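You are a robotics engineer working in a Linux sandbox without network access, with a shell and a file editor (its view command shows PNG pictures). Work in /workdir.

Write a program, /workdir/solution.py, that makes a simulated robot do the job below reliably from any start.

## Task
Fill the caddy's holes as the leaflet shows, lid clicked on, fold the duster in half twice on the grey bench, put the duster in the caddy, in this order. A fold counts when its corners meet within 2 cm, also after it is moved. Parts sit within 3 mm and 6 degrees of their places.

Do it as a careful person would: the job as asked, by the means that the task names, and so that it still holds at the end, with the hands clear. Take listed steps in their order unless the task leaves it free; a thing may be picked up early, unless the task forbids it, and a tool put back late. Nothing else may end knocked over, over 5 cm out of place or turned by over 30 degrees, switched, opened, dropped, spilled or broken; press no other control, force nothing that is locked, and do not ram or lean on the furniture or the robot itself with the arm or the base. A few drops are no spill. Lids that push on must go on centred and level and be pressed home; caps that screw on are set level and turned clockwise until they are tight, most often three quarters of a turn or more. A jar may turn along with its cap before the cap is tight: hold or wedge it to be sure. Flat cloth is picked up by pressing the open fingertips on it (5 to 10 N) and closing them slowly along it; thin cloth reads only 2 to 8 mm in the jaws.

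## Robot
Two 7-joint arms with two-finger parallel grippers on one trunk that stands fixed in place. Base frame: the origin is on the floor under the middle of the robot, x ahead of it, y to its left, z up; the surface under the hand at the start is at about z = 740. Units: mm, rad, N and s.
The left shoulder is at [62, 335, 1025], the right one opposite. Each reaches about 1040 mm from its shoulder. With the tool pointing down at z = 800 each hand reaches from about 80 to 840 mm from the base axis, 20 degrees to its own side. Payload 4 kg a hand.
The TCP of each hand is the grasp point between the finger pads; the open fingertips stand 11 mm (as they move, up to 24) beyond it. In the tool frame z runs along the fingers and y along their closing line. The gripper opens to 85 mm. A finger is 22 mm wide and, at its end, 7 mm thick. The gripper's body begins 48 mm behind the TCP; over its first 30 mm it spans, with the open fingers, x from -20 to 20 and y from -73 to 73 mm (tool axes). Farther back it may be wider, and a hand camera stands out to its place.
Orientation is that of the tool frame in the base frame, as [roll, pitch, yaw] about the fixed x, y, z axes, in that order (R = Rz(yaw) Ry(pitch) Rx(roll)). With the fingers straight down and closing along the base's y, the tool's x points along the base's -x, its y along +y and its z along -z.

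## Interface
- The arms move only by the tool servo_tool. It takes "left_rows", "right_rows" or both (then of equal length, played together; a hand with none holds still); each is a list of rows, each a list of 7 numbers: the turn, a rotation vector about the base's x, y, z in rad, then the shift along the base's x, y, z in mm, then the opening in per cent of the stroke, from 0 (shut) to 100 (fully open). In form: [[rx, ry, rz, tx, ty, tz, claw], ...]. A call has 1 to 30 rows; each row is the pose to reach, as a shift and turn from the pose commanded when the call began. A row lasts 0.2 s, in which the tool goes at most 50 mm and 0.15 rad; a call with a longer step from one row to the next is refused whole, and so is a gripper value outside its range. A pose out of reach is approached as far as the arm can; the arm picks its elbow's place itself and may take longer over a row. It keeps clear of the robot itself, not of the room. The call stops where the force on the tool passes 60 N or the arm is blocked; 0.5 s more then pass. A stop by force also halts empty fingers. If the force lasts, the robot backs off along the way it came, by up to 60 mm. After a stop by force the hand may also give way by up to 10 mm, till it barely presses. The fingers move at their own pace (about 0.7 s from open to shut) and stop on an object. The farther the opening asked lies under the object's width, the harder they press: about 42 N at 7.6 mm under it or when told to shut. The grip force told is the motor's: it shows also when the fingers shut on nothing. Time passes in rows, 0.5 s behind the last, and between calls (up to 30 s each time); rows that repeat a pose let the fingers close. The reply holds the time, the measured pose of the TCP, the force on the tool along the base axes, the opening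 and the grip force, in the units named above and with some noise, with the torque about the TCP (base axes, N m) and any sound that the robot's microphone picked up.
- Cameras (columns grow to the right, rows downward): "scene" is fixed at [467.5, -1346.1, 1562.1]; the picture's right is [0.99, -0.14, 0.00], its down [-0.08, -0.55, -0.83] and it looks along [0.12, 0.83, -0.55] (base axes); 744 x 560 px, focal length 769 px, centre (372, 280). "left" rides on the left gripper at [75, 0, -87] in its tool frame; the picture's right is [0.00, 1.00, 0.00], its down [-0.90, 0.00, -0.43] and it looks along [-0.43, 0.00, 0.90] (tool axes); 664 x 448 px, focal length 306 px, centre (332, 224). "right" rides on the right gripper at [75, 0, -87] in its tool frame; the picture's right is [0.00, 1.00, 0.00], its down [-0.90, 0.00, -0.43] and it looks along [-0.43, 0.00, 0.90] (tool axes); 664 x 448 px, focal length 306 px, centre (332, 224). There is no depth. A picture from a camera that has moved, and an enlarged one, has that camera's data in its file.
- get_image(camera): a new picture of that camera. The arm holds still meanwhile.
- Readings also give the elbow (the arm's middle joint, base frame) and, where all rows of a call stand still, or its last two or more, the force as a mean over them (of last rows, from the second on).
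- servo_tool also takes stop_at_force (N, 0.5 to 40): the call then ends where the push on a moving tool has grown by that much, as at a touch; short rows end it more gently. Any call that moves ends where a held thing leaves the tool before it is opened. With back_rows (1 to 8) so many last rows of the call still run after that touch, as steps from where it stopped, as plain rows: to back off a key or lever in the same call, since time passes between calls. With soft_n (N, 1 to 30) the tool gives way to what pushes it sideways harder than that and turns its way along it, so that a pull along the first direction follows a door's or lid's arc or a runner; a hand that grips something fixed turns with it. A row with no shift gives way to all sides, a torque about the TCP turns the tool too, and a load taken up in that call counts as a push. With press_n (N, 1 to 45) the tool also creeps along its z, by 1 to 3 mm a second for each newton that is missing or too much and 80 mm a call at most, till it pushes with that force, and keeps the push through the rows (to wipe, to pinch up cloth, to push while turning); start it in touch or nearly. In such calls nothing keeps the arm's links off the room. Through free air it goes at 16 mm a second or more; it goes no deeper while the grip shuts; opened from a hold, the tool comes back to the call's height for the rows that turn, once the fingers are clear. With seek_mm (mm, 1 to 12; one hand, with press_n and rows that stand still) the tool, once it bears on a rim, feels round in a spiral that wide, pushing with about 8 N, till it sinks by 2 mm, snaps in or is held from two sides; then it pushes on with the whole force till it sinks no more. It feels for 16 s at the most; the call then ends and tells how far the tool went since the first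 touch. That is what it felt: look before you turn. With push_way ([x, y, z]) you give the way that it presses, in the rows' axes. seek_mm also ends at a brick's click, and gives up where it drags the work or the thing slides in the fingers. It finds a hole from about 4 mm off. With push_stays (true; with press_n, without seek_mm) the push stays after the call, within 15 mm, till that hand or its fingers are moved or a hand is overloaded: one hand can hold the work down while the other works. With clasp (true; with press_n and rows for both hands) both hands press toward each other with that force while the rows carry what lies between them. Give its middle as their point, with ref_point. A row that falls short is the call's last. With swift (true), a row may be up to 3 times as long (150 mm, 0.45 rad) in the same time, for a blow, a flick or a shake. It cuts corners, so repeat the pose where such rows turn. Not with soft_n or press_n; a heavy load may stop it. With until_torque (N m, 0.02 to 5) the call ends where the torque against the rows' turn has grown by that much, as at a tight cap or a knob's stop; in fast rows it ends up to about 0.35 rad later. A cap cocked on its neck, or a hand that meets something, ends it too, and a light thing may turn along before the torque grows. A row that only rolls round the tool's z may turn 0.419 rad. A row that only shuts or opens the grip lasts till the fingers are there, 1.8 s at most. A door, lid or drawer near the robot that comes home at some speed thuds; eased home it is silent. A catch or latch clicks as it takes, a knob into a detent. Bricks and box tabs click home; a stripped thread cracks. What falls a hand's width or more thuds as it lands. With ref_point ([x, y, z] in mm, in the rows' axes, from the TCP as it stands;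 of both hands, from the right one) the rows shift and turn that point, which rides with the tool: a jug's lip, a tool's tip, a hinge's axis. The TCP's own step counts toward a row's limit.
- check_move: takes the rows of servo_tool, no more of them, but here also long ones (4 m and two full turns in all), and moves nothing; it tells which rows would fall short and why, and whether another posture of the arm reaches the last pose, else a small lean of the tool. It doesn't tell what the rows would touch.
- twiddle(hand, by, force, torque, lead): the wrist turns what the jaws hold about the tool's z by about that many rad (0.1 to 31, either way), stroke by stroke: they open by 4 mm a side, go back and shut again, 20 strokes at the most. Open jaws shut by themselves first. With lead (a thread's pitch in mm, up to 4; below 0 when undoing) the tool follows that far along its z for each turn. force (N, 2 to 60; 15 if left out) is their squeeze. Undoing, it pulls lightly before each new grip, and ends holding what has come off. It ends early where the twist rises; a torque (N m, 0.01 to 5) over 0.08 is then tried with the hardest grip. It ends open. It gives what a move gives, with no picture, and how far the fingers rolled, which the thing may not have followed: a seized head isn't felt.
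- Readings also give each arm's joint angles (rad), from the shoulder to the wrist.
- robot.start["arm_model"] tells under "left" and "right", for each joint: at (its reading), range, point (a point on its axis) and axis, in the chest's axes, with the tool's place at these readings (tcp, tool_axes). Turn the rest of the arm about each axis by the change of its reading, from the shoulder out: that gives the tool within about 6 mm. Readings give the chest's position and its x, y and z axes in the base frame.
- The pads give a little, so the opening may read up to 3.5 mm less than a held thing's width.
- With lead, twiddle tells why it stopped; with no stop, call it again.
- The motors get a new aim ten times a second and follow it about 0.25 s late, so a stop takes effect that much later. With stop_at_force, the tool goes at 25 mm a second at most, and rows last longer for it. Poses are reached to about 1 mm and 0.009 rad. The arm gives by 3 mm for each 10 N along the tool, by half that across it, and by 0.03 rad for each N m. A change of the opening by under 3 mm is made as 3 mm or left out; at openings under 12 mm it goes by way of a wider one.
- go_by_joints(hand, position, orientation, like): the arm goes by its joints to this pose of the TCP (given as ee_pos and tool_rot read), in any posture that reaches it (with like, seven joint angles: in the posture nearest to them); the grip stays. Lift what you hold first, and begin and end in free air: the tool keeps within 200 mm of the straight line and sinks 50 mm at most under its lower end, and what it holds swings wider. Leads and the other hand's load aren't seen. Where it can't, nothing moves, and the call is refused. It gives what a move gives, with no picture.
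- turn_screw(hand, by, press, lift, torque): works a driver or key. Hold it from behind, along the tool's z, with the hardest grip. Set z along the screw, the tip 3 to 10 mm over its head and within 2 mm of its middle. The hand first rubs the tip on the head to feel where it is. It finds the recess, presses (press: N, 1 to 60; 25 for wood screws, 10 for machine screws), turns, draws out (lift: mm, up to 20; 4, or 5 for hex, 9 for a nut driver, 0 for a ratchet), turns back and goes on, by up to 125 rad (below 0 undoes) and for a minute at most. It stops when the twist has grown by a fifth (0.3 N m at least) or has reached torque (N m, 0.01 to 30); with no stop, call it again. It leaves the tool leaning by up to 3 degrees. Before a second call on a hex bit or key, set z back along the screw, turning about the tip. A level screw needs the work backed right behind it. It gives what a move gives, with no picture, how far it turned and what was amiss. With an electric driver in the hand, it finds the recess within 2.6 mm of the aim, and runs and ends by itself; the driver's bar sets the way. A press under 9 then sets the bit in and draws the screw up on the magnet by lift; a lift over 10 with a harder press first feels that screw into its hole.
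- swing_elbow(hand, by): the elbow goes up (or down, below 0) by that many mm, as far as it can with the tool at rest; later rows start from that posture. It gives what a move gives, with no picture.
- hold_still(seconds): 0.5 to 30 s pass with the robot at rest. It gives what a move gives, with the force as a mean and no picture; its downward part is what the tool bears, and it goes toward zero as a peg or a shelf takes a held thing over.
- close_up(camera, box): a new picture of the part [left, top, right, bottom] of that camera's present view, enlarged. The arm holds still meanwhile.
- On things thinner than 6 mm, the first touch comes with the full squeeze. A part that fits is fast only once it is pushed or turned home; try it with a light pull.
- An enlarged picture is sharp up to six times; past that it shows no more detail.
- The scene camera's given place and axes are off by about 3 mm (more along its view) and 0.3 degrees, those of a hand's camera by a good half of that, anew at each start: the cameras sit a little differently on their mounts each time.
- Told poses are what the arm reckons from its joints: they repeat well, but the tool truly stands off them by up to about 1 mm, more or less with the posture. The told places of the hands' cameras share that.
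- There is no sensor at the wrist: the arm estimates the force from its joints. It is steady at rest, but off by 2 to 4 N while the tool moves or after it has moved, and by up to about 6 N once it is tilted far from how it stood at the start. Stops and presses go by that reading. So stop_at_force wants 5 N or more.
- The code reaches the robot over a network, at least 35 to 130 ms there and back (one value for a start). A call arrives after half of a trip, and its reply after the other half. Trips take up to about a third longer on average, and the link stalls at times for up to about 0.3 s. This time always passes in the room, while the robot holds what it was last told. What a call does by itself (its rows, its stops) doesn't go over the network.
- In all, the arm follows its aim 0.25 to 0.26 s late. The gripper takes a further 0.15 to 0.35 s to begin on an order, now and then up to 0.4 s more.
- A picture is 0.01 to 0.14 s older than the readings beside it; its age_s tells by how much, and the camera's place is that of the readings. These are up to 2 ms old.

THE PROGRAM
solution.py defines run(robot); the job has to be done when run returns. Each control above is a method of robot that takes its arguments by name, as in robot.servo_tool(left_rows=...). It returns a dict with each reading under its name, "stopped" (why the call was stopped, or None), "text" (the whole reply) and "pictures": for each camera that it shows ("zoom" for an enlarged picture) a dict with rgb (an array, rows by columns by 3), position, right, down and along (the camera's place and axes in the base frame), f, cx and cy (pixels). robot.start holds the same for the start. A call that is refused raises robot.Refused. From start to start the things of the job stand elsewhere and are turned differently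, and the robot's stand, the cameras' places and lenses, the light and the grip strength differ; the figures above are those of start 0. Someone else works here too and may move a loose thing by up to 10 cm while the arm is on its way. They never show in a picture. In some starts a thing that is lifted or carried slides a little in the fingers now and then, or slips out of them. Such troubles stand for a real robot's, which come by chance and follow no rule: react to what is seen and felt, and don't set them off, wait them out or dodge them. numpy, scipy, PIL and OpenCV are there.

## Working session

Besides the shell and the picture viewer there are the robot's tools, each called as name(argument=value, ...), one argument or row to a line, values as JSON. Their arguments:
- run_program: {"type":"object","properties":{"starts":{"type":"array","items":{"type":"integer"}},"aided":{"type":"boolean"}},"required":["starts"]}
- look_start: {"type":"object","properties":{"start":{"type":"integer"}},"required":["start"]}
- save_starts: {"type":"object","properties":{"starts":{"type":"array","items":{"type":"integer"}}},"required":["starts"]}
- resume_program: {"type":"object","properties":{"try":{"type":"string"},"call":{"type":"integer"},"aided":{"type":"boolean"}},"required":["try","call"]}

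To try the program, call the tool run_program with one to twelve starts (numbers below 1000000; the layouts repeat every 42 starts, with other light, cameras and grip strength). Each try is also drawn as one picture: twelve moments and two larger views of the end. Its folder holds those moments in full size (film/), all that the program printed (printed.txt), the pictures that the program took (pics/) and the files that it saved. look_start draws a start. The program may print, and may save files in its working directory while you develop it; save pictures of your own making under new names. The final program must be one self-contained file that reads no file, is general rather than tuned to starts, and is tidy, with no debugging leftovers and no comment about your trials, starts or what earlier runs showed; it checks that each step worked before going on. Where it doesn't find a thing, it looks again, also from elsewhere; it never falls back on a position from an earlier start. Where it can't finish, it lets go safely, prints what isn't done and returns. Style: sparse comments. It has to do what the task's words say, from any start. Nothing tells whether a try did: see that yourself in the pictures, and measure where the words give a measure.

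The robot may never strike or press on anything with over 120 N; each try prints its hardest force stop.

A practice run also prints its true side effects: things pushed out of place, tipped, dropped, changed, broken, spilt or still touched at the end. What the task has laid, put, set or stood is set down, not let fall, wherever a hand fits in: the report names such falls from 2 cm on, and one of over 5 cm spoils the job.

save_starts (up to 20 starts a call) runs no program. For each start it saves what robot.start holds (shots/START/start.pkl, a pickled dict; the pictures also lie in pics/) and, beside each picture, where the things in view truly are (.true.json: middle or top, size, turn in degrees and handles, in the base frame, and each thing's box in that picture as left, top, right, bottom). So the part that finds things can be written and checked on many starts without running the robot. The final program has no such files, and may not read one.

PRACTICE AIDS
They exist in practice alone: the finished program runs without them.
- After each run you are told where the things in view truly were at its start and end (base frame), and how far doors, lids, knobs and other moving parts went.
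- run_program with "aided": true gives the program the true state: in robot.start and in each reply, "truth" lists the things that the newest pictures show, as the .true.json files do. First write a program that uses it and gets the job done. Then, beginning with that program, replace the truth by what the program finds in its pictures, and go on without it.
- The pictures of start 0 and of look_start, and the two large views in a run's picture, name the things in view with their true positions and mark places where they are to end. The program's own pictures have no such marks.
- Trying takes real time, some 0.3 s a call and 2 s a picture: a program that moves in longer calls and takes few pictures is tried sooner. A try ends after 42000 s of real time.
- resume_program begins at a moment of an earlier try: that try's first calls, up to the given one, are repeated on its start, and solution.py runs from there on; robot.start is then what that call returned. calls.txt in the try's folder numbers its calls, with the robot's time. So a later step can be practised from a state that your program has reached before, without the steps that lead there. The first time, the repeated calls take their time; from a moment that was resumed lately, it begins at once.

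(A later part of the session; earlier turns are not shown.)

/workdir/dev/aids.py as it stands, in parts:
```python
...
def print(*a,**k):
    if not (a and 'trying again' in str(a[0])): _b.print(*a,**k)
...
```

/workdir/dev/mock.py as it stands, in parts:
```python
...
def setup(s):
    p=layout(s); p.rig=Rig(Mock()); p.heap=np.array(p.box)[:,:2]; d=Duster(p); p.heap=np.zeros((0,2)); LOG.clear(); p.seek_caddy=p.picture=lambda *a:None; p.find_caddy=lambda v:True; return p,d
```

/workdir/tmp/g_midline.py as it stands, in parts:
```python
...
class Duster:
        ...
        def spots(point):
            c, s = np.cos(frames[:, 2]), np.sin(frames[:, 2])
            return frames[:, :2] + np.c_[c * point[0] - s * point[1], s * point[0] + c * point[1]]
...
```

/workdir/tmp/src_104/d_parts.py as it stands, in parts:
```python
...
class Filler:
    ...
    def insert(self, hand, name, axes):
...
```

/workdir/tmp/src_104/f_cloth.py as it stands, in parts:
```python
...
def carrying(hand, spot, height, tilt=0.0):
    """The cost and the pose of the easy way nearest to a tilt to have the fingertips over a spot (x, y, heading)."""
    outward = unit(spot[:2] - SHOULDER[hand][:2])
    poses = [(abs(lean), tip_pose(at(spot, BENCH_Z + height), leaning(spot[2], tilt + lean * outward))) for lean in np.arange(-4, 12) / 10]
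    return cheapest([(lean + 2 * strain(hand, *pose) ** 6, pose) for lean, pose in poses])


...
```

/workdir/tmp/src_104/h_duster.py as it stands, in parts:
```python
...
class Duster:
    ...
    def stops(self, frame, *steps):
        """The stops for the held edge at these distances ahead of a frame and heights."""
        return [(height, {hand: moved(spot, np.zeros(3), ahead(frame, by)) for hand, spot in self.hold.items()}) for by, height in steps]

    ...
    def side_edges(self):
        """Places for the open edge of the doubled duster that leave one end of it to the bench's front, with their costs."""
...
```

```bash
cd /workdir && cat src/g_brink.py && cat tmp/m1.py && cat tmp/f1.py
```

```text
PLATE_EDGE = 160.0
INSET = 14.0
OVERHANG = 16.0
DEPTH = 16.0
CORNER_OVERHANG = 26.0
CORNER_DEPTH = 26.0
QUARTER = np.array([0, 0, math.pi / 2])
FORWARD = np.array([1.0, 0.0])
Lane = collections.namedtuple("Lane", "cost y width tilt upright")


def rolled(axes, angle):
    """A tool orientation with its fingertips swung away from the robot."""
    return turn([0, -angle, 0]) @ axes


class Brink:
    """Work at the bench's front edge, where a finger gets under all layers of the cloth that stands out over it.

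    A step is the forward shift and the height of the nearer fingertip from a hand's point, and the hand's tilt.
    """

    def __init__(self, hands):
        self.hands, self.place, self.rig = hands, hands.place, hands.rig
        bench = self.place.bench
        self.x = bench[0] - BENCH_HALF[0] + bench[1] * bench[2]
        self.upright, self.points, self.insets, self.misses = {}, {}, {}, 0
        self.wide, self.narrow = (cheapest(self.lanes(width)) for width in (CLOTH, HALF))
        self.lane = self.narrow

    def sight_rim(self, views):
        """Takes the edge's exact place from the light rim along it."""
        xs, found = self.place.bench[0] - BENCH_HALF[0] + np.arange(-14, 20, 0.25), []
        for view in views:
            pixels = view.project(lattice(xs, np.arange(-200, 260, 10), [BENCH_Z]).reshape(len(xs), -1, 3))
            tones = sample(view.tones, pixels)[:, (sample(view.open, pixels) > 0.9).all(0)]
            if tones.shape[1] > 15:
                light = np.median(tones[..., 0] + tones[..., 2], 1)
                ridge = light[12:-12] - np.maximum(light[:-24], light[24:])
                found += [xs[12 + ridge.argmax()] - 3.5] * bool(ridge.max() > 0.08)
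        if len(found) == len(views):
            self.x = np.mean(found)

    def is_tight(self):
        return self.x < PLATE_EDGE + 85

    def pose(self, hand, step, width=2.0):
        forward, height, tilt = step
        if self.is_tight():  # the knuckle has to stay above the robot's plate
            floor = 35 * self.upright[hand][1, 2] ** 2 - 43.5
            tilt = min(tilt, max(0.4, (height - floor) / 50)) if width == STROKE else tilt
            height = max(height, floor + 50 * tilt)
        axes = rolled(self.upright[hand], tilt)
        tip = at(self.points[hand] + forward * FORWARD, BENCH_Z + height)
        return tip + width / 2 * rolled(np.eye(3), tilt)[:, 0] - fingertip(width) * axes[:, 2], axes

    def effort(self, hand, point, upright, step):
        """The cost of a step for a hand that stands so at this point, and the balls that it fills."""
        self.points, self.upright = {hand: np.array(point)}, {hand: upright}
        pose = self.pose(hand, step)
        worst, balls = strain(hand, *pose), placed(hand_balls(70), *pose)
        return 50 * worst if worst > 1.1 else worst ** 4 + max(0, 15 - self.place.clearance(balls)) / 4, balls

    def lanes(self, width):
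        """The places along the edge where both hands can take cloth of this width; cameras face inward where they fit."""
        for y, tilt in itertools.product(np.arange(-160, 241, 20), (0.5, 0.45, 0.4, 0.35)):
            room = self.place.room_on_bench(lattice(np.linspace(40, CLOTH - 10, 7), np.linspace(-width, width, 5) / 2) + [self.x, y]).min()
            cost = 12 * (0.5 - tilt) + abs(y) / 300 + (max(0, (35 if width == HALF else 15) - room) / 18) ** 2
            options = {hand: [] for hand in HANDS}
            for hand, wrist in itertools.product(HANDS, np.arange(-176, 600, 12)) if cost < 6 else ():
                tip = y + (width / 2 - INSET) * SIDE[hand]
                if abs(tip - wrist * SIDE[hand]) < 200:
                    slant = math.asin((tip - wrist * SIDE[hand]) / (WRIST_TO_TCP + fingertip(2)))
                    upright = leaning(SIDE[hand] * math.copysign(math.pi / 2, 200 - width), (0, slant))
                    effort, balls = self.effort(hand, (self.x, tip), upright, (-7, 5, tilt))
                    options[hand] += [(effort + abs(slant) + 5 * slant ** 2, upright, balls)] * bool(effort < 4)
            for left, right in sorted(itertools.product(*options.values()), key=lambda pair: pair[0][0] + pair[1][0]):
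                if gap(left[2], right[2]) > (14 if width > HALF else -5):
                    yield Lane(cost + left[0] + right[0], y, width, tilt, {"left": left[1], "right": right[1]})
                    break

    def splayed(self, span):
        """The upright stances in which the hands keep off each other with their fingertips so far apart."""
        return {hand: turn([-SIDE[hand] * max(0, 126 - span) / 500, 0, 0]) @ axes for hand, axes in self.lane.upright.items()}

    def pair_up(self, span=None):
        span = span or self.lane.width - 2 * INSET
        self.upright = self.splayed(span)
        self.points = {hand: np.array([self.x, self.lane.y + span / 2 * SIDE[hand]]) for hand in HANDS}

    def go(self, *steps, width=0.0, speed=70):
        routes = {hand: [self.pose(hand, step, max(width, 2)) for step in steps] for hand in self.points}
        self.rig.reach(routes, dict.fromkeys(routes, width), speed)

    def easy(self, forward, height, tilt):
        """The step with the tilt nearest to this one that the arms reach with ease."""
        def cost(step):
            return abs(step[2] - tilt) + 2 * max(strain(hand, *self.pose(hand, step)) for hand in self.points) ** 6
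        return min(((forward, height, other) for other in np.arange(-0.6, 0.61, 0.05)), key=cost)

    def face_to_face(self, width):
        """Brings the hands over the wide lane with their elbows out."""
        self.lane = self.wide if width == CLOTH else cheapest(self.lanes(width))
        self.pair_up()
        step = self.easy(40, 110, 0.2)
        self.hands.go({hand: (self.pose(hand, step)[0], tool_axes(-SIDE[hand])) for hand in HANDS}, 4)
        self.go(step, width=4, speed=185)
        for hand in HANDS:
            self.rig.unwind(hand, *self.pose(hand, step), plain_posture(hand, *self.pose(hand, step), 0.45))

    @contextlib.contextmanager
    def side_by_side(self):
        """Has the hands over the narrow lane with their wrists bent backward, which lets them tilt both ways there."""
        rig, self.lane = self.rig, self.narrow
        apart = {hand: (at((430, 230 * SIDE[hand]), 960), leaning(SIDE[hand] * math.pi / 2, 0.15 * FORWARD)) for hand in HANDS}
        self.hands.go({hand: (pos, tool_axes(0.0)) for hand, (pos, _) in apart.items()}, 4)
        try:
            for hand, pose in apart.items():
                rig.unwind(hand, *pose, backhand_posture(hand, *pose, np.interp(self.x, (265, 365), (0.8, 0.55))))
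            self.pair_up()
            self.go(self.easy(40, 110, 0.2), width=4, speed=185)
            yield
        finally:
            if rig.claw["left"] == 0:
                with contextlib.suppress(Failed):
                    self.pair_up()
                    self.go(self.easy(60, 120, 0.2), self.easy(200, 30, 0))
                rig.jaws(dict.fromkeys(HANDS, 40), 3)
            rig.follow({hand: [(at(rig.pos(hand), max(rig.pos(hand)[2], 860)), None), pose] for hand, pose in apart.items()})
            for (hand, (pos, _)), more in itertools.product(apart.items(), (0, 60, 120)):
                if rig.joints(hand)[5] < 0:
                    with contextlib.suppress(Failed):
                        rig.unwind(hand, pos + [more, more * SIDE[hand], more], tool_axes(0.0))

    def draw(self, corners, inset, overhang, stretch=0.0):
        """Slides the cloth with the shut fingertips until these corners of it stand out over the edge."""
        rig, line = self.rig, corners["left"] - corners["right"]
        start = np.array([*np.mean(list(corners.values()), 0), wrap(bearing(line) - math.pi / 2), norm(line)])
        goal = np.array([self.x - overhang, self.lane.y, 0, np.clip(self.lane.width - 4, norm(line), norm(line) + stretch)])

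        def poses(frame, height):
            spin, reach = turn(frame[2] * UP), frame[3] / 2 - 16
            return {hand: tip_pose(at(out_of(frame, (inset, reach * SIDE[hand])), BENCH_Z + height), spin @ rolled(axes, 0.15))
                    for hand, axes in self.splayed(2 * reach).items()}
        rig.reach({hand: [(at(rig.pos(hand), max(rig.pos(hand)[2], pos[2])), None), (pos, axes)]
                   for hand, (pos, axes) in poses(start, 45).items()}, dict.fromkeys(HANDS, 4))
        for height, speed in ((12, 80), (4, 14)):
            rig.follow({hand: [pose] for hand, pose in poses(start, height).items()}, speed=speed)
        rig.jaws(dict.fromkeys(HANDS, 4), **PRESS)
        sunk = {hand: rig.pos(hand)[2] - pos[2] for hand, (pos, _) in poses(start, 4).items()}
        rows = [poses(start + t * (goal - start), 4) for t in [*eased(3 + int(norm((goal - start) * [1, 1, 250, 1]) / 9)), 1]]
        rig.play({hand: [(row[hand][0] + sunk[hand] * UP, row[hand][1], 4) for row in rows] for hand in HANDS}, **PRESS)
        self.hands.lift(HANDS, 40)

    def sight(self, hand, point, z, radius=70):
        return Outline([self.rig.peer(hand, at(point, z), radius)], point[:2], z, 300)

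    def scoop(self, depth, path, tilt):
        """Raises the overhanging edge at the hands' points with the nearer fingers and shuts the others on it.

        The path gives the heights and the forward shifts of the place on the pads, so deep in the jaws, that meets the edge.
        """
        droop, rise = -path[0][0], path[0][-1]
        width = min(STROKE, (depth + droop + 4) / math.sin(tilt))
        forward, low = depth * math.sin(tilt), -depth * math.cos(tilt)
        self.go((forward - 22, 25, tilt), (forward - 14, low - droop / 2, tilt), (forward - 2, low - droop, tilt), width=width)
        rows = [((forward + np.interp(h, *path), low + h, tilt), width, width) for h in np.linspace(-droop, rise, 12)]
        (forward, height, _), count = rows[-1][0], int(width / 3.3)
        for row in range(count + 3):
            asked, now = np.interp((row + 1, row - 0.5), (0, count), (width, 0))
            rows.append(((forward + max(0, 5 - now / 2), height + max(0, 3 - now / 4), tilt), max(now, 2), asked))
        for some in (rows[:12], rows[12:]):
            self.rig.play({hand: [(*self.pose(hand, step, now), asked) for step, now, asked in some] for hand in self.points})
        if max(map(self.rig.width, self.points)) > 8:
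            self.rig.jaws(dict.fromkeys(self.points, 0), 4)
        note("scooped", list(map(self.rig.width, self.points)))
        if not all(0.5 < self.rig.width(hand) < 8 for hand in self.points):
            self.misses += 1
            self.go((forward + 6, height, tilt), width=30)
            self.go((-14, height - 10, tilt), (-20, height + 30, tilt), width=width)
            raise Failed("the duster's edge did not come into the jaws")
        self.misses = 0

    def overhang(self, outline, y):
        """The outermost point of the cloth in the way of a finger at y."""
        return np.array([outline.points[np.abs(outline.points[:, 1] - y) < 9, 0].min(initial=self.x + 30), y])

    def end_corners(self, x):
        return dict(zip(HANDS, corners_of(np.array([x, self.lane.y, math.pi]), self.lane.width - 4)))

    def draw_back(self, inset, overhang=OVERHANG):
        """Slides overhanging cloth back onto the bench, pressing so far in from its edge."""
        self.draw({hand: corner[:2] for hand, corner in self.end_corners(self.x - overhang).items()}, inset, -35)

    def take_edge(self, corners, length, fold_side=None):
        """Draws two corners of the cloth out over the edge and takes them by their faces, keeping off the bulge of a fold.

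        Gives the distance between the corners.
        """
        self.insets = {hand: (40.0 if hand == fold_side else INSET + 2) + 5 * (self.misses % 3) for hand in HANDS}
        overhang = OVERHANG + (0, 5, 2)[self.misses % 3]
        try:
            for _ in range(2):
                self.draw(corners, 50 if fold_side else 36, overhang, 35)
                cnote(self, "drawn")
                self.pair_up()
                self.go((-35, 25, self.lane.tilt), width=70, speed=120)
                for hand, corner in self.end_corners(self.x - overhang).items():
                    outline = self.sight(hand, corner, CLOTH_Z)
                    corners[hand] = outline.corner(corner, 40)
                    self.points[hand] = self.overhang(outline, corners[hand][1] - self.insets[hand] * SIDE[hand])
                note("near", self.x, *self.points.values())
                width, overhangs = norm(corners["left"] - corners["right"]), all(x < self.x - 9 for x, _ in self.points.values())
                if overhangs and width > self.lane.width - (16 if fold_side else 10):
                    break
            if not overhangs or width < self.lane.width - (16 if fold_side else 30):
                raise Failed("the duster does not stand out flat over the edge")
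            self.points = {hand: np.array([min(x, self.x - 11), y]) for hand, (x, y) in self.points.items()}
            span = self.points["left"][1] - self.points["right"][1]
            self.upright = self.splayed(span)
            self.scoop(DEPTH, ((-14, 0, 14, 18), (-2, 0, 1, 4)), self.lane.tilt)
        except Failed:
            self.draw_back(length - 60)
            raise
        self.pair_up(span)
        self.go((-5, 80, 0.3), (-20, 180, 0.05), (30, 155, 0), speed=90)
        self.hands.check_hold(HANDS)
        for hand in HANDS:
            if self.lane is not self.narrow and self.rig.joints(hand)[2] > 0:  # the elbow has swung inward
                self.place.straighten(hand, 0)
        cnote(self, "high")
        return width

    def lay_on(self, length, leader):
        """Lays the held end of a strip on its other end, the leading hand's corner most exactly."""
        span, far = self.points["left"][1] - self.points["right"][1], np.array([self.x + length - 140, self.lane.y, 0])
        corners = {hand: self.sight(hand, corner, CLOTH_Z, 90).corner(corner, 55) for hand, corner in zip(HANDS[::-1], corners_of(far, HALF))}
        note("far", *corners.values())
        side = corners[leader][1] - self.insets[leader] * SIDE[leader]
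        self.points = {hand: np.array([corners[hand][0] - DEPTH - 11, side + (hand != leader) * span * SIDE[hand]]) for hand in HANDS}
        tilt = self.easy(25, 40, -0.6)[2]
        self.go(self.easy(-65, 110, -0.3), (-20, 55, tilt), (0, 20, tilt))
        dev_held(self.hands)
        self.hands.release(HANDS, FORWARD, DEPTH)

    def corner_stands(self, hand):
        """Where along the edge and how slanted a hand can take the corner of a packet, as (cost, hand, y, slant)."""
        for y, slant in lattice(self.narrow.y + np.arange(-160, 161, 20), np.arange(-4, 5) / 10):
            room = self.place.room_on_bench(lattice(self.x + np.array([135, 180]), [y])).min()
            effort = self.effort(hand, (self.x, y), leaning(-SIDE[hand] * math.pi / 2, (0, slant)), (10, 32, 0.5))[0]
            yield 2 * effort + 8 * abs(slant) + abs(y - self.narrow.y) / 200 + max(0, 130 - room) / 8, hand, y, slant

    def present(self, corner, y):
        """Turns the packet under the open fingertips until this corner of it stands out over the edge."""
        rig, hands = self.rig, self.hands
        start = ahead(corner, -92)
        goal = np.array([self.x - CORNER_OVERHANG + 92, y, start[2] + wrap(math.pi - start[2])])
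        (hand, (_, axes)), = hands.alight(start + QUARTER, goal + QUARTER, STROKE, 4).items()
        offset, turned = rig.pos(hand) - at(start, 0), goal + [45, 0, 0]
        rows = [start + t * (turned - start) for t in eased(30)] + [turned + t * (goal - turned) for t in [*eased(8), 1]]
        spins = [turn((row[2] - start[2]) * UP) for row in rows]
        rig.play({hand: [(at(row, 0) + spin @ offset, spin @ axes, STROKE) for row, spin in zip(rows, spins)]}, **PRESS)
        hands.lift([hand], 120)

    def take_corner(self, hand, y, slant):
        """Takes the overhanging corner of the packet, all layers of it, and lifts it until the packet hangs."""
        self.upright = {hand: leaning(-SIDE[hand] * math.pi / 2, (0, slant))}
        self.points = {hand: np.array([self.x - CORNER_OVERHANG, y])}
        high = self.pose(hand, (30, 150, 0.5), STROKE)
        self.place.park(OTHER[hand])
        self.rig.unwind(hand, *high, plain_posture(hand, *high, 0.3))
        self.go((-15, 35, 0.5), width=STROKE, speed=120)
        outline = self.sight(hand, self.points[hand] + 20 * FORWARD, CLOTH_Z + 1, 90)
        near = outline.points[np.linalg.norm(outline.points - self.points[hand], axis=1) < 60]
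        if abs(near[:, 0].min(initial=self.x) - self.x + CORNER_OVERHANG) > 12:
            raise Failed("the duster does not stand out over the edge")
        self.points[hand] = np.array([near[:, 0].min(), ((near @ [-1, 1]).max() - (near @ [-1, -1]).max()) / 2])
        note("corner", self.x, self.points[hand])
        self.scoop(CORNER_DEPTH, ((-16, 0, 20, 36), (-2, 0, 2, 9)), 0.5)
        dev_held(self.hands)
        self.points[hand][0] = self.x
        self.go((15, 80, 0.3), self.easy(70, 170, 0.1), self.easy(110, 270, 0), speed=90)
        self.hands.check_hold([hand])
import sys; sys.path.insert(0,'/workdir/dev')
from mock import *
import time
env.dev_glance=env.dev_held=lambda *a:None
BX=[0]
class FO:
    def __init__(s,p): s.points=np.array([[BX[0]-24,p[1]+k] for k in range(-60,60,4)])
    def corner(s,c,w): return c[:2]
    def dog_ears(s,c): return EARS
EARS=[]
def one(s):
    t0=time.time(); p,d=setup(s); stage='lay'; t1=time.time()-t0; b=d.brink; r=p.rig.robot; W=[]; J=[]
    BX[0]=b.x; b.sight=lambda h,p,*a:FO(p)
    def nx(): W.append(r.worst); r.worst=0; J.append(getattr(r,'j1',9)); r.j1=9; d.hands.go({hand: d.lookout(hand, d.middle) for hand in HANDS}, STROKE)
    EARS.clear()
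    try:
        o=outline_of(rect(d.square,156,156)); d.middle=d.square[:2]; nx(); tri=outline_of(out_of(d.far_edge,[(20,220),(-200,0),(20,-220)])); rope=outline_of(rect(d.far_edge,30,150)); lone=lambda:outline_of(out_of(d.diagonal(d.hands.shut()[0]),[(30,0),(-300,60),(-380,0),(-300,-60)])); kite=lambda:outline_of(out_of(d.far_edge,[(20,140*SIDE[d.hands.shut()[0]]),(-255,110*SIDE[d.hands.shut()[0]]),(-200,-20*SIDE[d.hands.shut()[0]]),(20,-50*SIDE[d.hands.shut()[0]])])); nar=outline_of(rect(ahead(d.far_edge,-120),137,137)); Q=[rope,lone,kite,nar,o]; env.Outline=lambda *a:Q.pop(0)() if callable(Q[0]) else Q.pop(0); d.hands.stretch=lambda m:(330 if len(Q)>3 else 260); d.lay_out(o); assert len(Q)==1,len(Q); stage='narrow'; nx(); d.open_out(nar,nar); assert d.narrowed; nx(); stage='turn'; tall=outline_of(rect(d.square+[20,0,0],156,137)); n0=len(LOG); d.open_out(tall,tall); assert not Q,len(Q); TP=[l.split('|')[1][:22]+l[7:13] for l in LOG[n0:] if l.startswith('PASS')]; nx()
        stage='ear'; EARS.append(1); d.open_out(o,o); EARS.clear(); nx(); stage='nip'
        for c in corners_of(ahead(d.square,-HALF+30)+[0,0,math.pi],300): d.hands.nip(c+QUARTER); nx()
        stage='fold1'; d.open_out(o,o); assert d.folds; stage='fold2'; nx()
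        d.fold_again({h:d.middle+[-156,78*SIDE[h]] for h in HANDS},312); stage='stow'; nx()
        b.sight=lambda h,p,*a:FO(p); d.stow(np.array([b.x+165,b.narrow.y+78*np.sign(d.open_way),d.open_way])); stage='ok %s'%TP; nx()
    except (Failed,AssertionError) as e: stage+=' '+str(e)+' '+' | '.join([l for l in LOG if 'FAULT' in l or 'ROUTE' in l][-2:])
    X=[l[7:] for l in LOG if l.startswith('X')][1:]
    L=lambda l:'%.1f y%d t%.2f s%s'%(l.cost,l.y,l.tilt,','.join('%.2f'%a[1,2] for a in l.upright.values()))
    return '%d E%d y%d %s %s w%s'%(s,b.x,b.narrow.y,'j1 %.2f:%d'%(min(J[1:]+[9]),np.argmin(J[1:]+[9])),stage,np.array(W[1:]))+''.join('@  '+l for l in LOG if l.startswith('HARD') and len(sys.argv)>1)
if __name__=='__main__':
    import multiprocessing as mp
    for r in mp.Pool(2).imap(one,[int(a) for a in sys.argv[1:]] or range(42)): print('\n'.join(' '.join(l.split())[:260] for l in r.split('@')))
import sys,re,glob,json,math,numpy as np
R=[]
for f in sorted(glob.glob('runs/%s_*/notes.txt'%sys.argv[1])):
    run=f.split('/')[1]; T={int(l.split()[0]):l for l in open(f.replace('notes','trace'))}; yaw=None
    for l in open(f):
        if m:=re.search(r'X fold \[(.*)\] (\S+)',l): yaw=float(m[1].split()[2]); flip=m[2]
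        if 'NEAT' in l: yaw=None
        if yaw is not None and (m:=re.match(r'\[(\d+) t\d+\] HELD \[(.*?)\] \[(.*?)\] (\[\[.*\]\])',l)):
            n=int(m[1]); K=np.array(json.loads(m[4])); t=T[n+1]; K2=np.array(json.loads(re.search(r'C(\[\[.*\]\])',t)[1])); fw=np.array([math.cos(yaw),math.sin(yaw)])
            L=[np.array(x.split(),float) for x in re.findall(r'lean\[(.*?)\]',t)]
            for h,tip,ln in zip('lr',(m[2],m[3]),L):
                tip=np.array(tip.split(),float); i=np.argsort(np.linalg.norm(K[:,:2]-tip[:2],axis=1))[:2]; lo,hi=i[np.argsort(K[i,2])]
                R.append((ln@fw,'%s %s lean %d/%d tipz %d flap %d over %d side %d z %d'%(run[1:].replace('start',''),h,ln@fw,ln@[fw[1],-fw[0]],tip[2]-740,K[hi,2]-tip[2],(K2[hi]-K2[lo])[:2]@fw,(K2[hi]-K2[lo])[:2]@[fw[1],-fw[0]],K2[hi,2]-740)))
print('\n'.join(' | '.join(r[1] for r in sorted(R)[i:i+2]) for i in range(0,len(R),2)))
```

```bash
cd /workdir && cat > tmp/m2.py <<'E'
import sys; sys.path.insert(0,'/workdir/dev')
from mock import *
def one(s):
    p,d=setup(s); d.hold={hand: np.array([0, 140, -math.pi / 2]) * SIDE[hand] for hand in HANDS}
    opts=sorted(d.side_edges(),key=lambda o:o[0]); out=[]
    seen=set()
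    for c,edge,held,flip in opts:
        k=(np.sign(edge[2]),flip)
        if k in seen: continue
        seen.add(k)
        fw=way(edge[2]); h,spots=d.stops(held,((-DEPTH-3)*flip,9))[0]
        L=[math.degrees(math.asin(carrying(hand,spots[hand],h,-0.3*fw)[1][1][:2,2]@fw)) for hand in HANDS]
        out.append('%.1f s%+d f%+d y%d yaw%.2f L%d/%d'%(c,k[0],flip,edge[1],edge[2],*L))
    return '%d E%d '%(s,d.brink.x)+' | '.join(out[:3])
if __name__=='__main__':
    import multiprocessing as mp
    for r in mp.Pool(2).imap(one,range(42)): print(r)
E
time python3 tmp/m2.py
```

```text
0 E415 2.7 s+1 f+1 y156 yaw1.32 L-17/11 | 2.8 s-1 f+1 y-96 yaw-1.32 L5/-17 | 3.2 s-1 f-1 y5 yaw-1.82 L-17/-34
1 E215 1.7 s+1 f+1 y96 yaw1.32 L-14/-12 | 1.9 s-1 f+1 y-36 yaw-1.32 L-17/-17 | 1.9 s-1 f-1 y42 yaw-1.57 L-17/-27
2 E465 3.0 s+1 f+1 y156 yaw1.32 L-17/14 | 3.7 s-1 f-1 y5 yaw-1.82 L-17/-36 | 4.3 s-1 f+1 y-114 yaw-1.82 L-4/-17
3 E215 1.7 s-1 f+1 y-96 yaw-1.32 L-12/-14 | 1.7 s+1 f+1 y96 yaw1.32 L-14/-12 | 1.9 s-1 f-1 y42 yaw-1.57 L-17/-27
4 E365 2.3 s+1 f+1 y156 yaw1.32 L-17/8 | 2.7 s-1 f+1 y-96 yaw-1.32 L2/-17 | 2.9 s-1 f-1 y5 yaw-1.82 L-17/-35
5 E315 2.1 s-1 f+1 y-96 yaw-1.32 L-4/-17 | 2.1 s+1 f+1 y96 yaw1.32 L-17/-4 | 2.5 s-1 f-1 y5 yaw-1.82 L-17/-32
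6 E315 2.1 s-1 f+1 y-96 yaw-1.32 L-4/-17 | 2.1 s+1 f+1 y96 yaw1.32 L-17/-4 | 2.5 s-1 f-1 y5 yaw-1.82 L-17/-32
7 E265 1.8 s-1 f+1 y-96 yaw-1.32 L-8/-17 | 1.8 s+1 f+1 y96 yaw1.32 L-17/-8 | 2.3 s-1 f-1 y5 yaw-1.82 L-17/-32
8 E415 2.7 s+1 f+1 y156 yaw1.32 L-17/11 | 2.8 s-1 f+1 y-96 yaw-1.32 L5/-17 | 3.2 s-1 f-1 y5 yaw-1.82 L-17/-34
9 E215 1.7 s+1 f+1 y96 yaw1.32 L-14/-12 | 1.9 s-1 f+1 y-36 yaw-1.32 L-17/-17 | 1.9 s-1 f-1 y42 yaw-1.57 L-17/-27
10 E315 2.1 s-1 f+1 y-96 yaw-1.32 L-4/-17 | 2.1 s+1 f+1 y96 yaw1.32 L-17/-4 | 2.5 s-1 f-1 y5 yaw-1.82 L-17/-32
11 E415 2.7 s+1 f+1 y156 yaw1.32 L-17/11 | 3.2 s-1 f-1 y5 yaw-1.82 L-17/-34 | 3.4 s-1 f+1 y-36 yaw-1.32 L0/-17
12 E265 1.8 s-1 f+1 y-96 yaw-1.32 L-8/-17 | 1.8 s+1 f+1 y96 yaw1.32 L-17/-8 | 2.3 s-1 f-1 y5 yaw-1.82 L-17/-32
13 E365 2.3 s+1 f+1 y156 yaw1.32 L-17/8 | 2.4 s-1 f+1 y-96 yaw-1.32 L2/-17 | 2.9 s-1 f-1 y5 yaw-1.82 L-17/-35
14 E415 2.7 s+1 f+1 y156 yaw1.32 L-17/11 | 3.2 s-1 f-1 y5 yaw-1.82 L-17/-34 | 3.4 s-1 f+1 y-36 yaw-1.32 L0/-17
15 E465 3.0 s+1 f+1 y156 yaw1.32 L-17/14 | 3.3 s-1 f+1 y-96 yaw-1.32 L8/-17 | 3.7 s-1 f-1 y5 yaw-1.82 L-17/-36
16 E315 2.1 s-1 f+1 y-96 yaw-1.32 L-4/-17 | 2.1 s+1 f+1 y96 yaw1.32 L-17/-4 | 2.5 s-1 f-1 y5 yaw-1.82 L-17/-32
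17 E315 2.1 s+1 f+1 y96 yaw1.32 L-17/-4 | 2.5 s-1 f+1 y-36 yaw-1.32 L-9/-17 | 2.5 s-1 f-1 y5 yaw-1.82 L-17/-32
18 E215 1.7 s-1 f+1 y-96 yaw-1.32 L-12/-14 | 1.7 s+1 f+1 y96 yaw1.32 L-14/-12 | 1.9 s-1 f-1 y42 yaw-1.57 L-17/-27
19 E265 1.8 s-1 f+1 y-96 yaw-1.32 L-8/-17 | 1.8 s+1 f+1 y96 yaw1.32 L-17/-8 | 2.3 s-1 f-1 y5 yaw-1.82 L-17/-32
20 E365 2.1 s+1 f+1 y136 yaw1.32 L-17/3 | 2.7 s-1 f-1 y45 yaw-1.82 L-17/-36 | 4.0 s-1 f+1 y3 yaw-1.32 L-6/-17
21 E315 2.1 s-1 f+1 y-96 yaw-1.32 L-4/-17 | 2.1 s+1 f+1 y96 yaw1.32 L-17/-4 | 2.5 s-1 f-1 y5 yaw-1.82 L-17/-32
22 E365 2.1 s+1 f+1 y136 yaw1.32 L-17/3 | 2.7 s-1 f-1 y45 yaw-1.82 L-17/-36 | 4.2 s+1 f-1 y94 yaw1.82 L-29/-17
23 E315 2.1 s-1 f+1 y-96 yaw-1.32 L-4/-17 | 2.1 s+1 f+1 y96 yaw1.32 L-17/-4 | 2.5 s-1 f-1 y5 yaw-1.82 L-17/-32
24 E365 2.3 s+1 f+1 y196 yaw1.32 L-17/13 | 2.4 s-1 f-1 y142 yaw-1.57 L-17/-36 | 6.8 s+1 f-1 y154 yaw1.82 L-27/-17
25 E415 2.7 s+1 f+1 y156 yaw1.32 L-17/11 | 2.8 s-1 f+1 y-96 yaw-1.32 L5/-17 | 3.2 s-1 f-1 y5 yaw-1.82 L-17/-34
26 E365 2.4 s-1 f+1 y-96 yaw-1.32 L2/-17 | 2.9 s-1 f-1 y5 yaw-1.82 L-17/-35 | 3.1 s+1 f+1 y198 yaw1.57 L-17/4
27 E315 2.1 s-1 f+1 y-96 yaw-1.32 L-4/-17 | 2.3 s+1 f+1 y96 yaw1.32 L-17/-4 | 2.5 s-1 f-1 y5 yaw-1.82 L-17/-32
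28 E365 2.3 s+1 f+1 y156 yaw1.32 L-17/8 | 2.4 s-1 f+1 y-96 yaw-1.32 L2/-17 | 2.9 s-1 f-1 y5 yaw-1.82 L-17/-35
29 E265 1.8 s-1 f+1 y-96 yaw-1.32 L-8/-17 | 1.8 s+1 f+1 y96 yaw1.32 L-17/-8 | 2.3 s-1 f-1 y5 yaw-1.82 L-17/-32
30 E365 2.3 s+1 f+1 y156 yaw1.32 L-17/8 | 2.4 s-1 f+1 y-96 yaw-1.32 L2/-17 | 2.9 s-1 f-1 y5 yaw-1.82 L-17/-35
31 E265 1.7 s+1 f+1 y156 yaw1.32 L-17/-3 | 1.8 s-1 f-1 y102 yaw-1.57 L-17/-31 | 2.8 s-1 f+1 y-36 yaw-1.32 L-13/-17
32 E265 1.8 s-1 f+1 y-96 yaw-1.32 L-8/-17 | 1.8 s+1 f+1 y96 yaw1.32 L-17/-8 | 2.3 s-1 f-1 y5 yaw-1.82 L-17/-32
33 E465 3.0 s+1 f+1 y156 yaw1.32 L-17/14 | 3.7 s-1 f-1 y5 yaw-1.82 L-17/-36 | 3.9 s-1 f+1 y-96 yaw-1.32 L14/-17
34 E315 2.1 s-1 f+1 y-96 yaw-1.32 L-4/-17 | 2.5 s+1 f+1 y198 yaw1.57 L-17/1 | 2.8 s+1 f-1 y54 yaw1.82 L-31/-17
35 E415 2.8 s+1 f+1 y156 yaw1.32 L-17/11 | 3.2 s-1 f-1 y5 yaw-1.82 L-17/-34 | 4.5 s-1 f+1 y83 yaw-1.32 L-5/-17
36 E315 1.9 s-1 f+1 y-156 yaw-1.32 L4/-17 | 2.8 s+1 f-1 y-42 yaw1.57 L-32/-17 | 4.3 s-1 f-1 y-114 yaw-1.82 L-17/-26
37 E315 2.1 s-1 f+1 y-96 yaw-1.32 L-4/-17 | 2.1 s+1 f+1 y96 yaw1.32 L-17/-4 | 2.5 s-1 f-1 y5 yaw-1.82 L-17/-32
38 E315 2.1 s+1 f+1 y96 yaw1.32 L-17/-4 | 2.3 s-1 f+1 y-96 yaw-1.32 L-4/-17 | 2.5 s-1 f-1 y5 yaw-1.82 L-17/-32
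39 E215 1.7 s-1 f+1 y-96 yaw-1.32 L-12/-14 | 1.7 s+1 f+1 y96 yaw1.32 L-14/-12 | 1.9 s-1 f-1 y42 yaw-1.57 L-17/-27
40 E365 2.3 s+1 f+1 y156 yaw1.32 L-17/8 | 2.9 s-1 f-1 y5 yaw-1.82 L-17/-35 | 3.0 s-1 f+1 y-36 yaw-1.32 L-2/-17
41 E365 2.3 s+1 f+1 y156 yaw1.32 L-17/8 | 2.4 s-1 f+1 y-96 yaw-1.32 L2/-17 | 2.9 s-1 f-1 y5 yaw-1.82 L-17/-35
real	0m33.024s
user	1m3.568s
sys	0m0.066s
```

```bash
cd /workdir && ls runs | sed 's/_.*//' | sort | uniq -c | tail -22 | tr '\n' ' '; grep -h "X fold" runs/*/notes.txt | awk '{print $NF}' | sort | uniq -c; python3 tmp/f1.py '*' 2>&1 | cut -c1-200 | head -14;  python3 tmp/f1.py '09[4-7]' 2>&1 | cut -c1-200 | tail -12
```

```text
     10 082      10 083      12 084       1 085      12 086       1 087       1 088       1 089       1 090       1 091       1 092       1 093      12 094      12 095      12 096      12 097       1 098       1 099       1 100      12 101       1 102       1 103       1 0.02
      1 0.97
     76 1
      1 1.57
94_25 l lean -17/0 tipz 11 flap 8 over 10 side 2 z 4 | 94_100 r lean -17/0 tipz 10 flap 18 over -1 side -2 z 13
94_101 l lean -17/0 tipz 11 flap 5 over 0 side -7 z 15 | 94_105 r lean -17/0 tipz 11 flap 10 over -4 side 0 z 5
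94_31 l lean -17/0 tipz 11 flap 15 over 4 side 11 z 1 | 94_32 r lean -17/0 tipz 11 flap 18 over 1 side 0 z 5
94_32 r lean -17/0 tipz 11 flap 8 over 0 side -1 z 5 | 94_34 r lean -17/0 tipz 11 flap 12 over -4 side 0 z 1
95_100 r lean -17/0 tipz 11 flap 8 over -9 side -4 z 2 | 95_3 r lean -17/0 tipz 11 flap 9 over -4 side 0 z 10
95_31 l lean -17/0 tipz 11 flap 16 over -10 side 13 z 22 | 95_32 r lean -17/0 tipz 11 flap 10 over -2 side 0 z 4
95_33 l lean -17/0 tipz 12 flap 22 over 20 side 41 z 1 | 96_100 r lean -17/0 tipz 11 flap 11 over 2 side 2 z 1
96_105 r lean -17/0 tipz 11 flap 11 over -2 side 0 z 2 | 96_33 l lean -17/0 tipz 11 flap 9 over 3 side -6 z 2
96_36 r lean -17/0 tipz 12 flap 2 over 0 side 9 z 14 | 97_211 l lean -17/0 tipz 11 flap 16 over 15 side 6 z 1
97_231 r lean -17/0 tipz 11 flap 11 over -5 side -1 z 2 | 97_234 l lean -17/0 tipz 11 flap 18 over 23 side 13 z 1
97_241 l lean -17/0 tipz 12 flap 4 over -4 side -8 z 1 | 94_108 l lean -16/0 tipz 11 flap 18 over -5 side 5 z 5
03_105 r lean -16/0 tipz 10 flap 10 over -2 side 2 z 6 | 94_25 l lean -16/0 tipz 11 flap 11 over -5 side -4 z 1
94_34 r lean -16/0 tipz 12 flap 10 over -7 side 0 z 8 | 95_101 l lean -16/0 tipz 11 flap 18 over 2 side 10 z 1
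95_105 r lean -16/0 tipz 11 flap 9 over 0 side -1 z 7 | 95_25 l lean -16/0 tipz 11 flap 18 over 7 side 3 z 2
95_34 l lean -4/-11 tipz 11 flap 12 over -4 side 1 z 2 | 96_105 l lean -4/-11 tipz 11 flap 11 over -8 side -4 z 18
94_34 l lean -3/-12 tipz 11 flap 11 over -6 side -2 z 11 | 95_31 r lean -3/10 tipz 11 flap 15 over 1 side -8 z 3
97_241 r lean -3/10 tipz 10 flap 22 over 27 side -9 z 1 | 94_101 r lean 0/15 tipz 11 flap 22 over -7 side 3 z 17
96_100 l lean 0/-15 tipz 10 flap 14 over -4 side -5 z 1 | 94_100 l lean 0/-15 tipz 12 flap 11 over -6 side -7 z 1
94_105 l lean 0/-15 tipz 11 flap 15 over 1 side -2 z 2 | 95_101 r lean 0/15 tipz 11 flap 20 over 0 side -6 z 2
95_105 l lean 0/-15 tipz 10 flap 24 over 3 side 1 z 1 | 97_231 l lean 0/-15 tipz 11 flap 12 over -2 side -1 z 3
96_36 l lean 0/-14 tipz 10 flap 17 over 7 side 1 z 1 | 94_31 r lean 1/14 tipz 11 flap 15 over -5 side 6 z 12
94_108 r lean 9/29 tipz 14 flap 21 over 3 side 1 z 2 | 97_234 r lean 10/21 tipz 13 flap 13 over 32 side -3 z 6
97_234 r lean 10/21 tipz 14 flap 18 over -43 side 4 z 2 | 95_25 r lean 12/26 tipz 13 flap 19 over -2 side 1 z 11
94_25 r lean 12/27 tipz 14 flap 19 over 17 side -4 z 18 | 94_25 r lean 12/27 tipz 15 flap 17 over 1 side 5 z 9
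97_243 r lean 15/33 tipz 16 flap 17 over 24 side 7 z 1 | 97_243 r lean 19/36 tipz 16 flap 18 over 5 side -6 z 10
95_33 r lean 19/37 tipz 17 flap 23 over -36 side 3 z 7 | 96_33 r lean 19/37 tipz 15 flap 17 over 3 side -2 z 9
```

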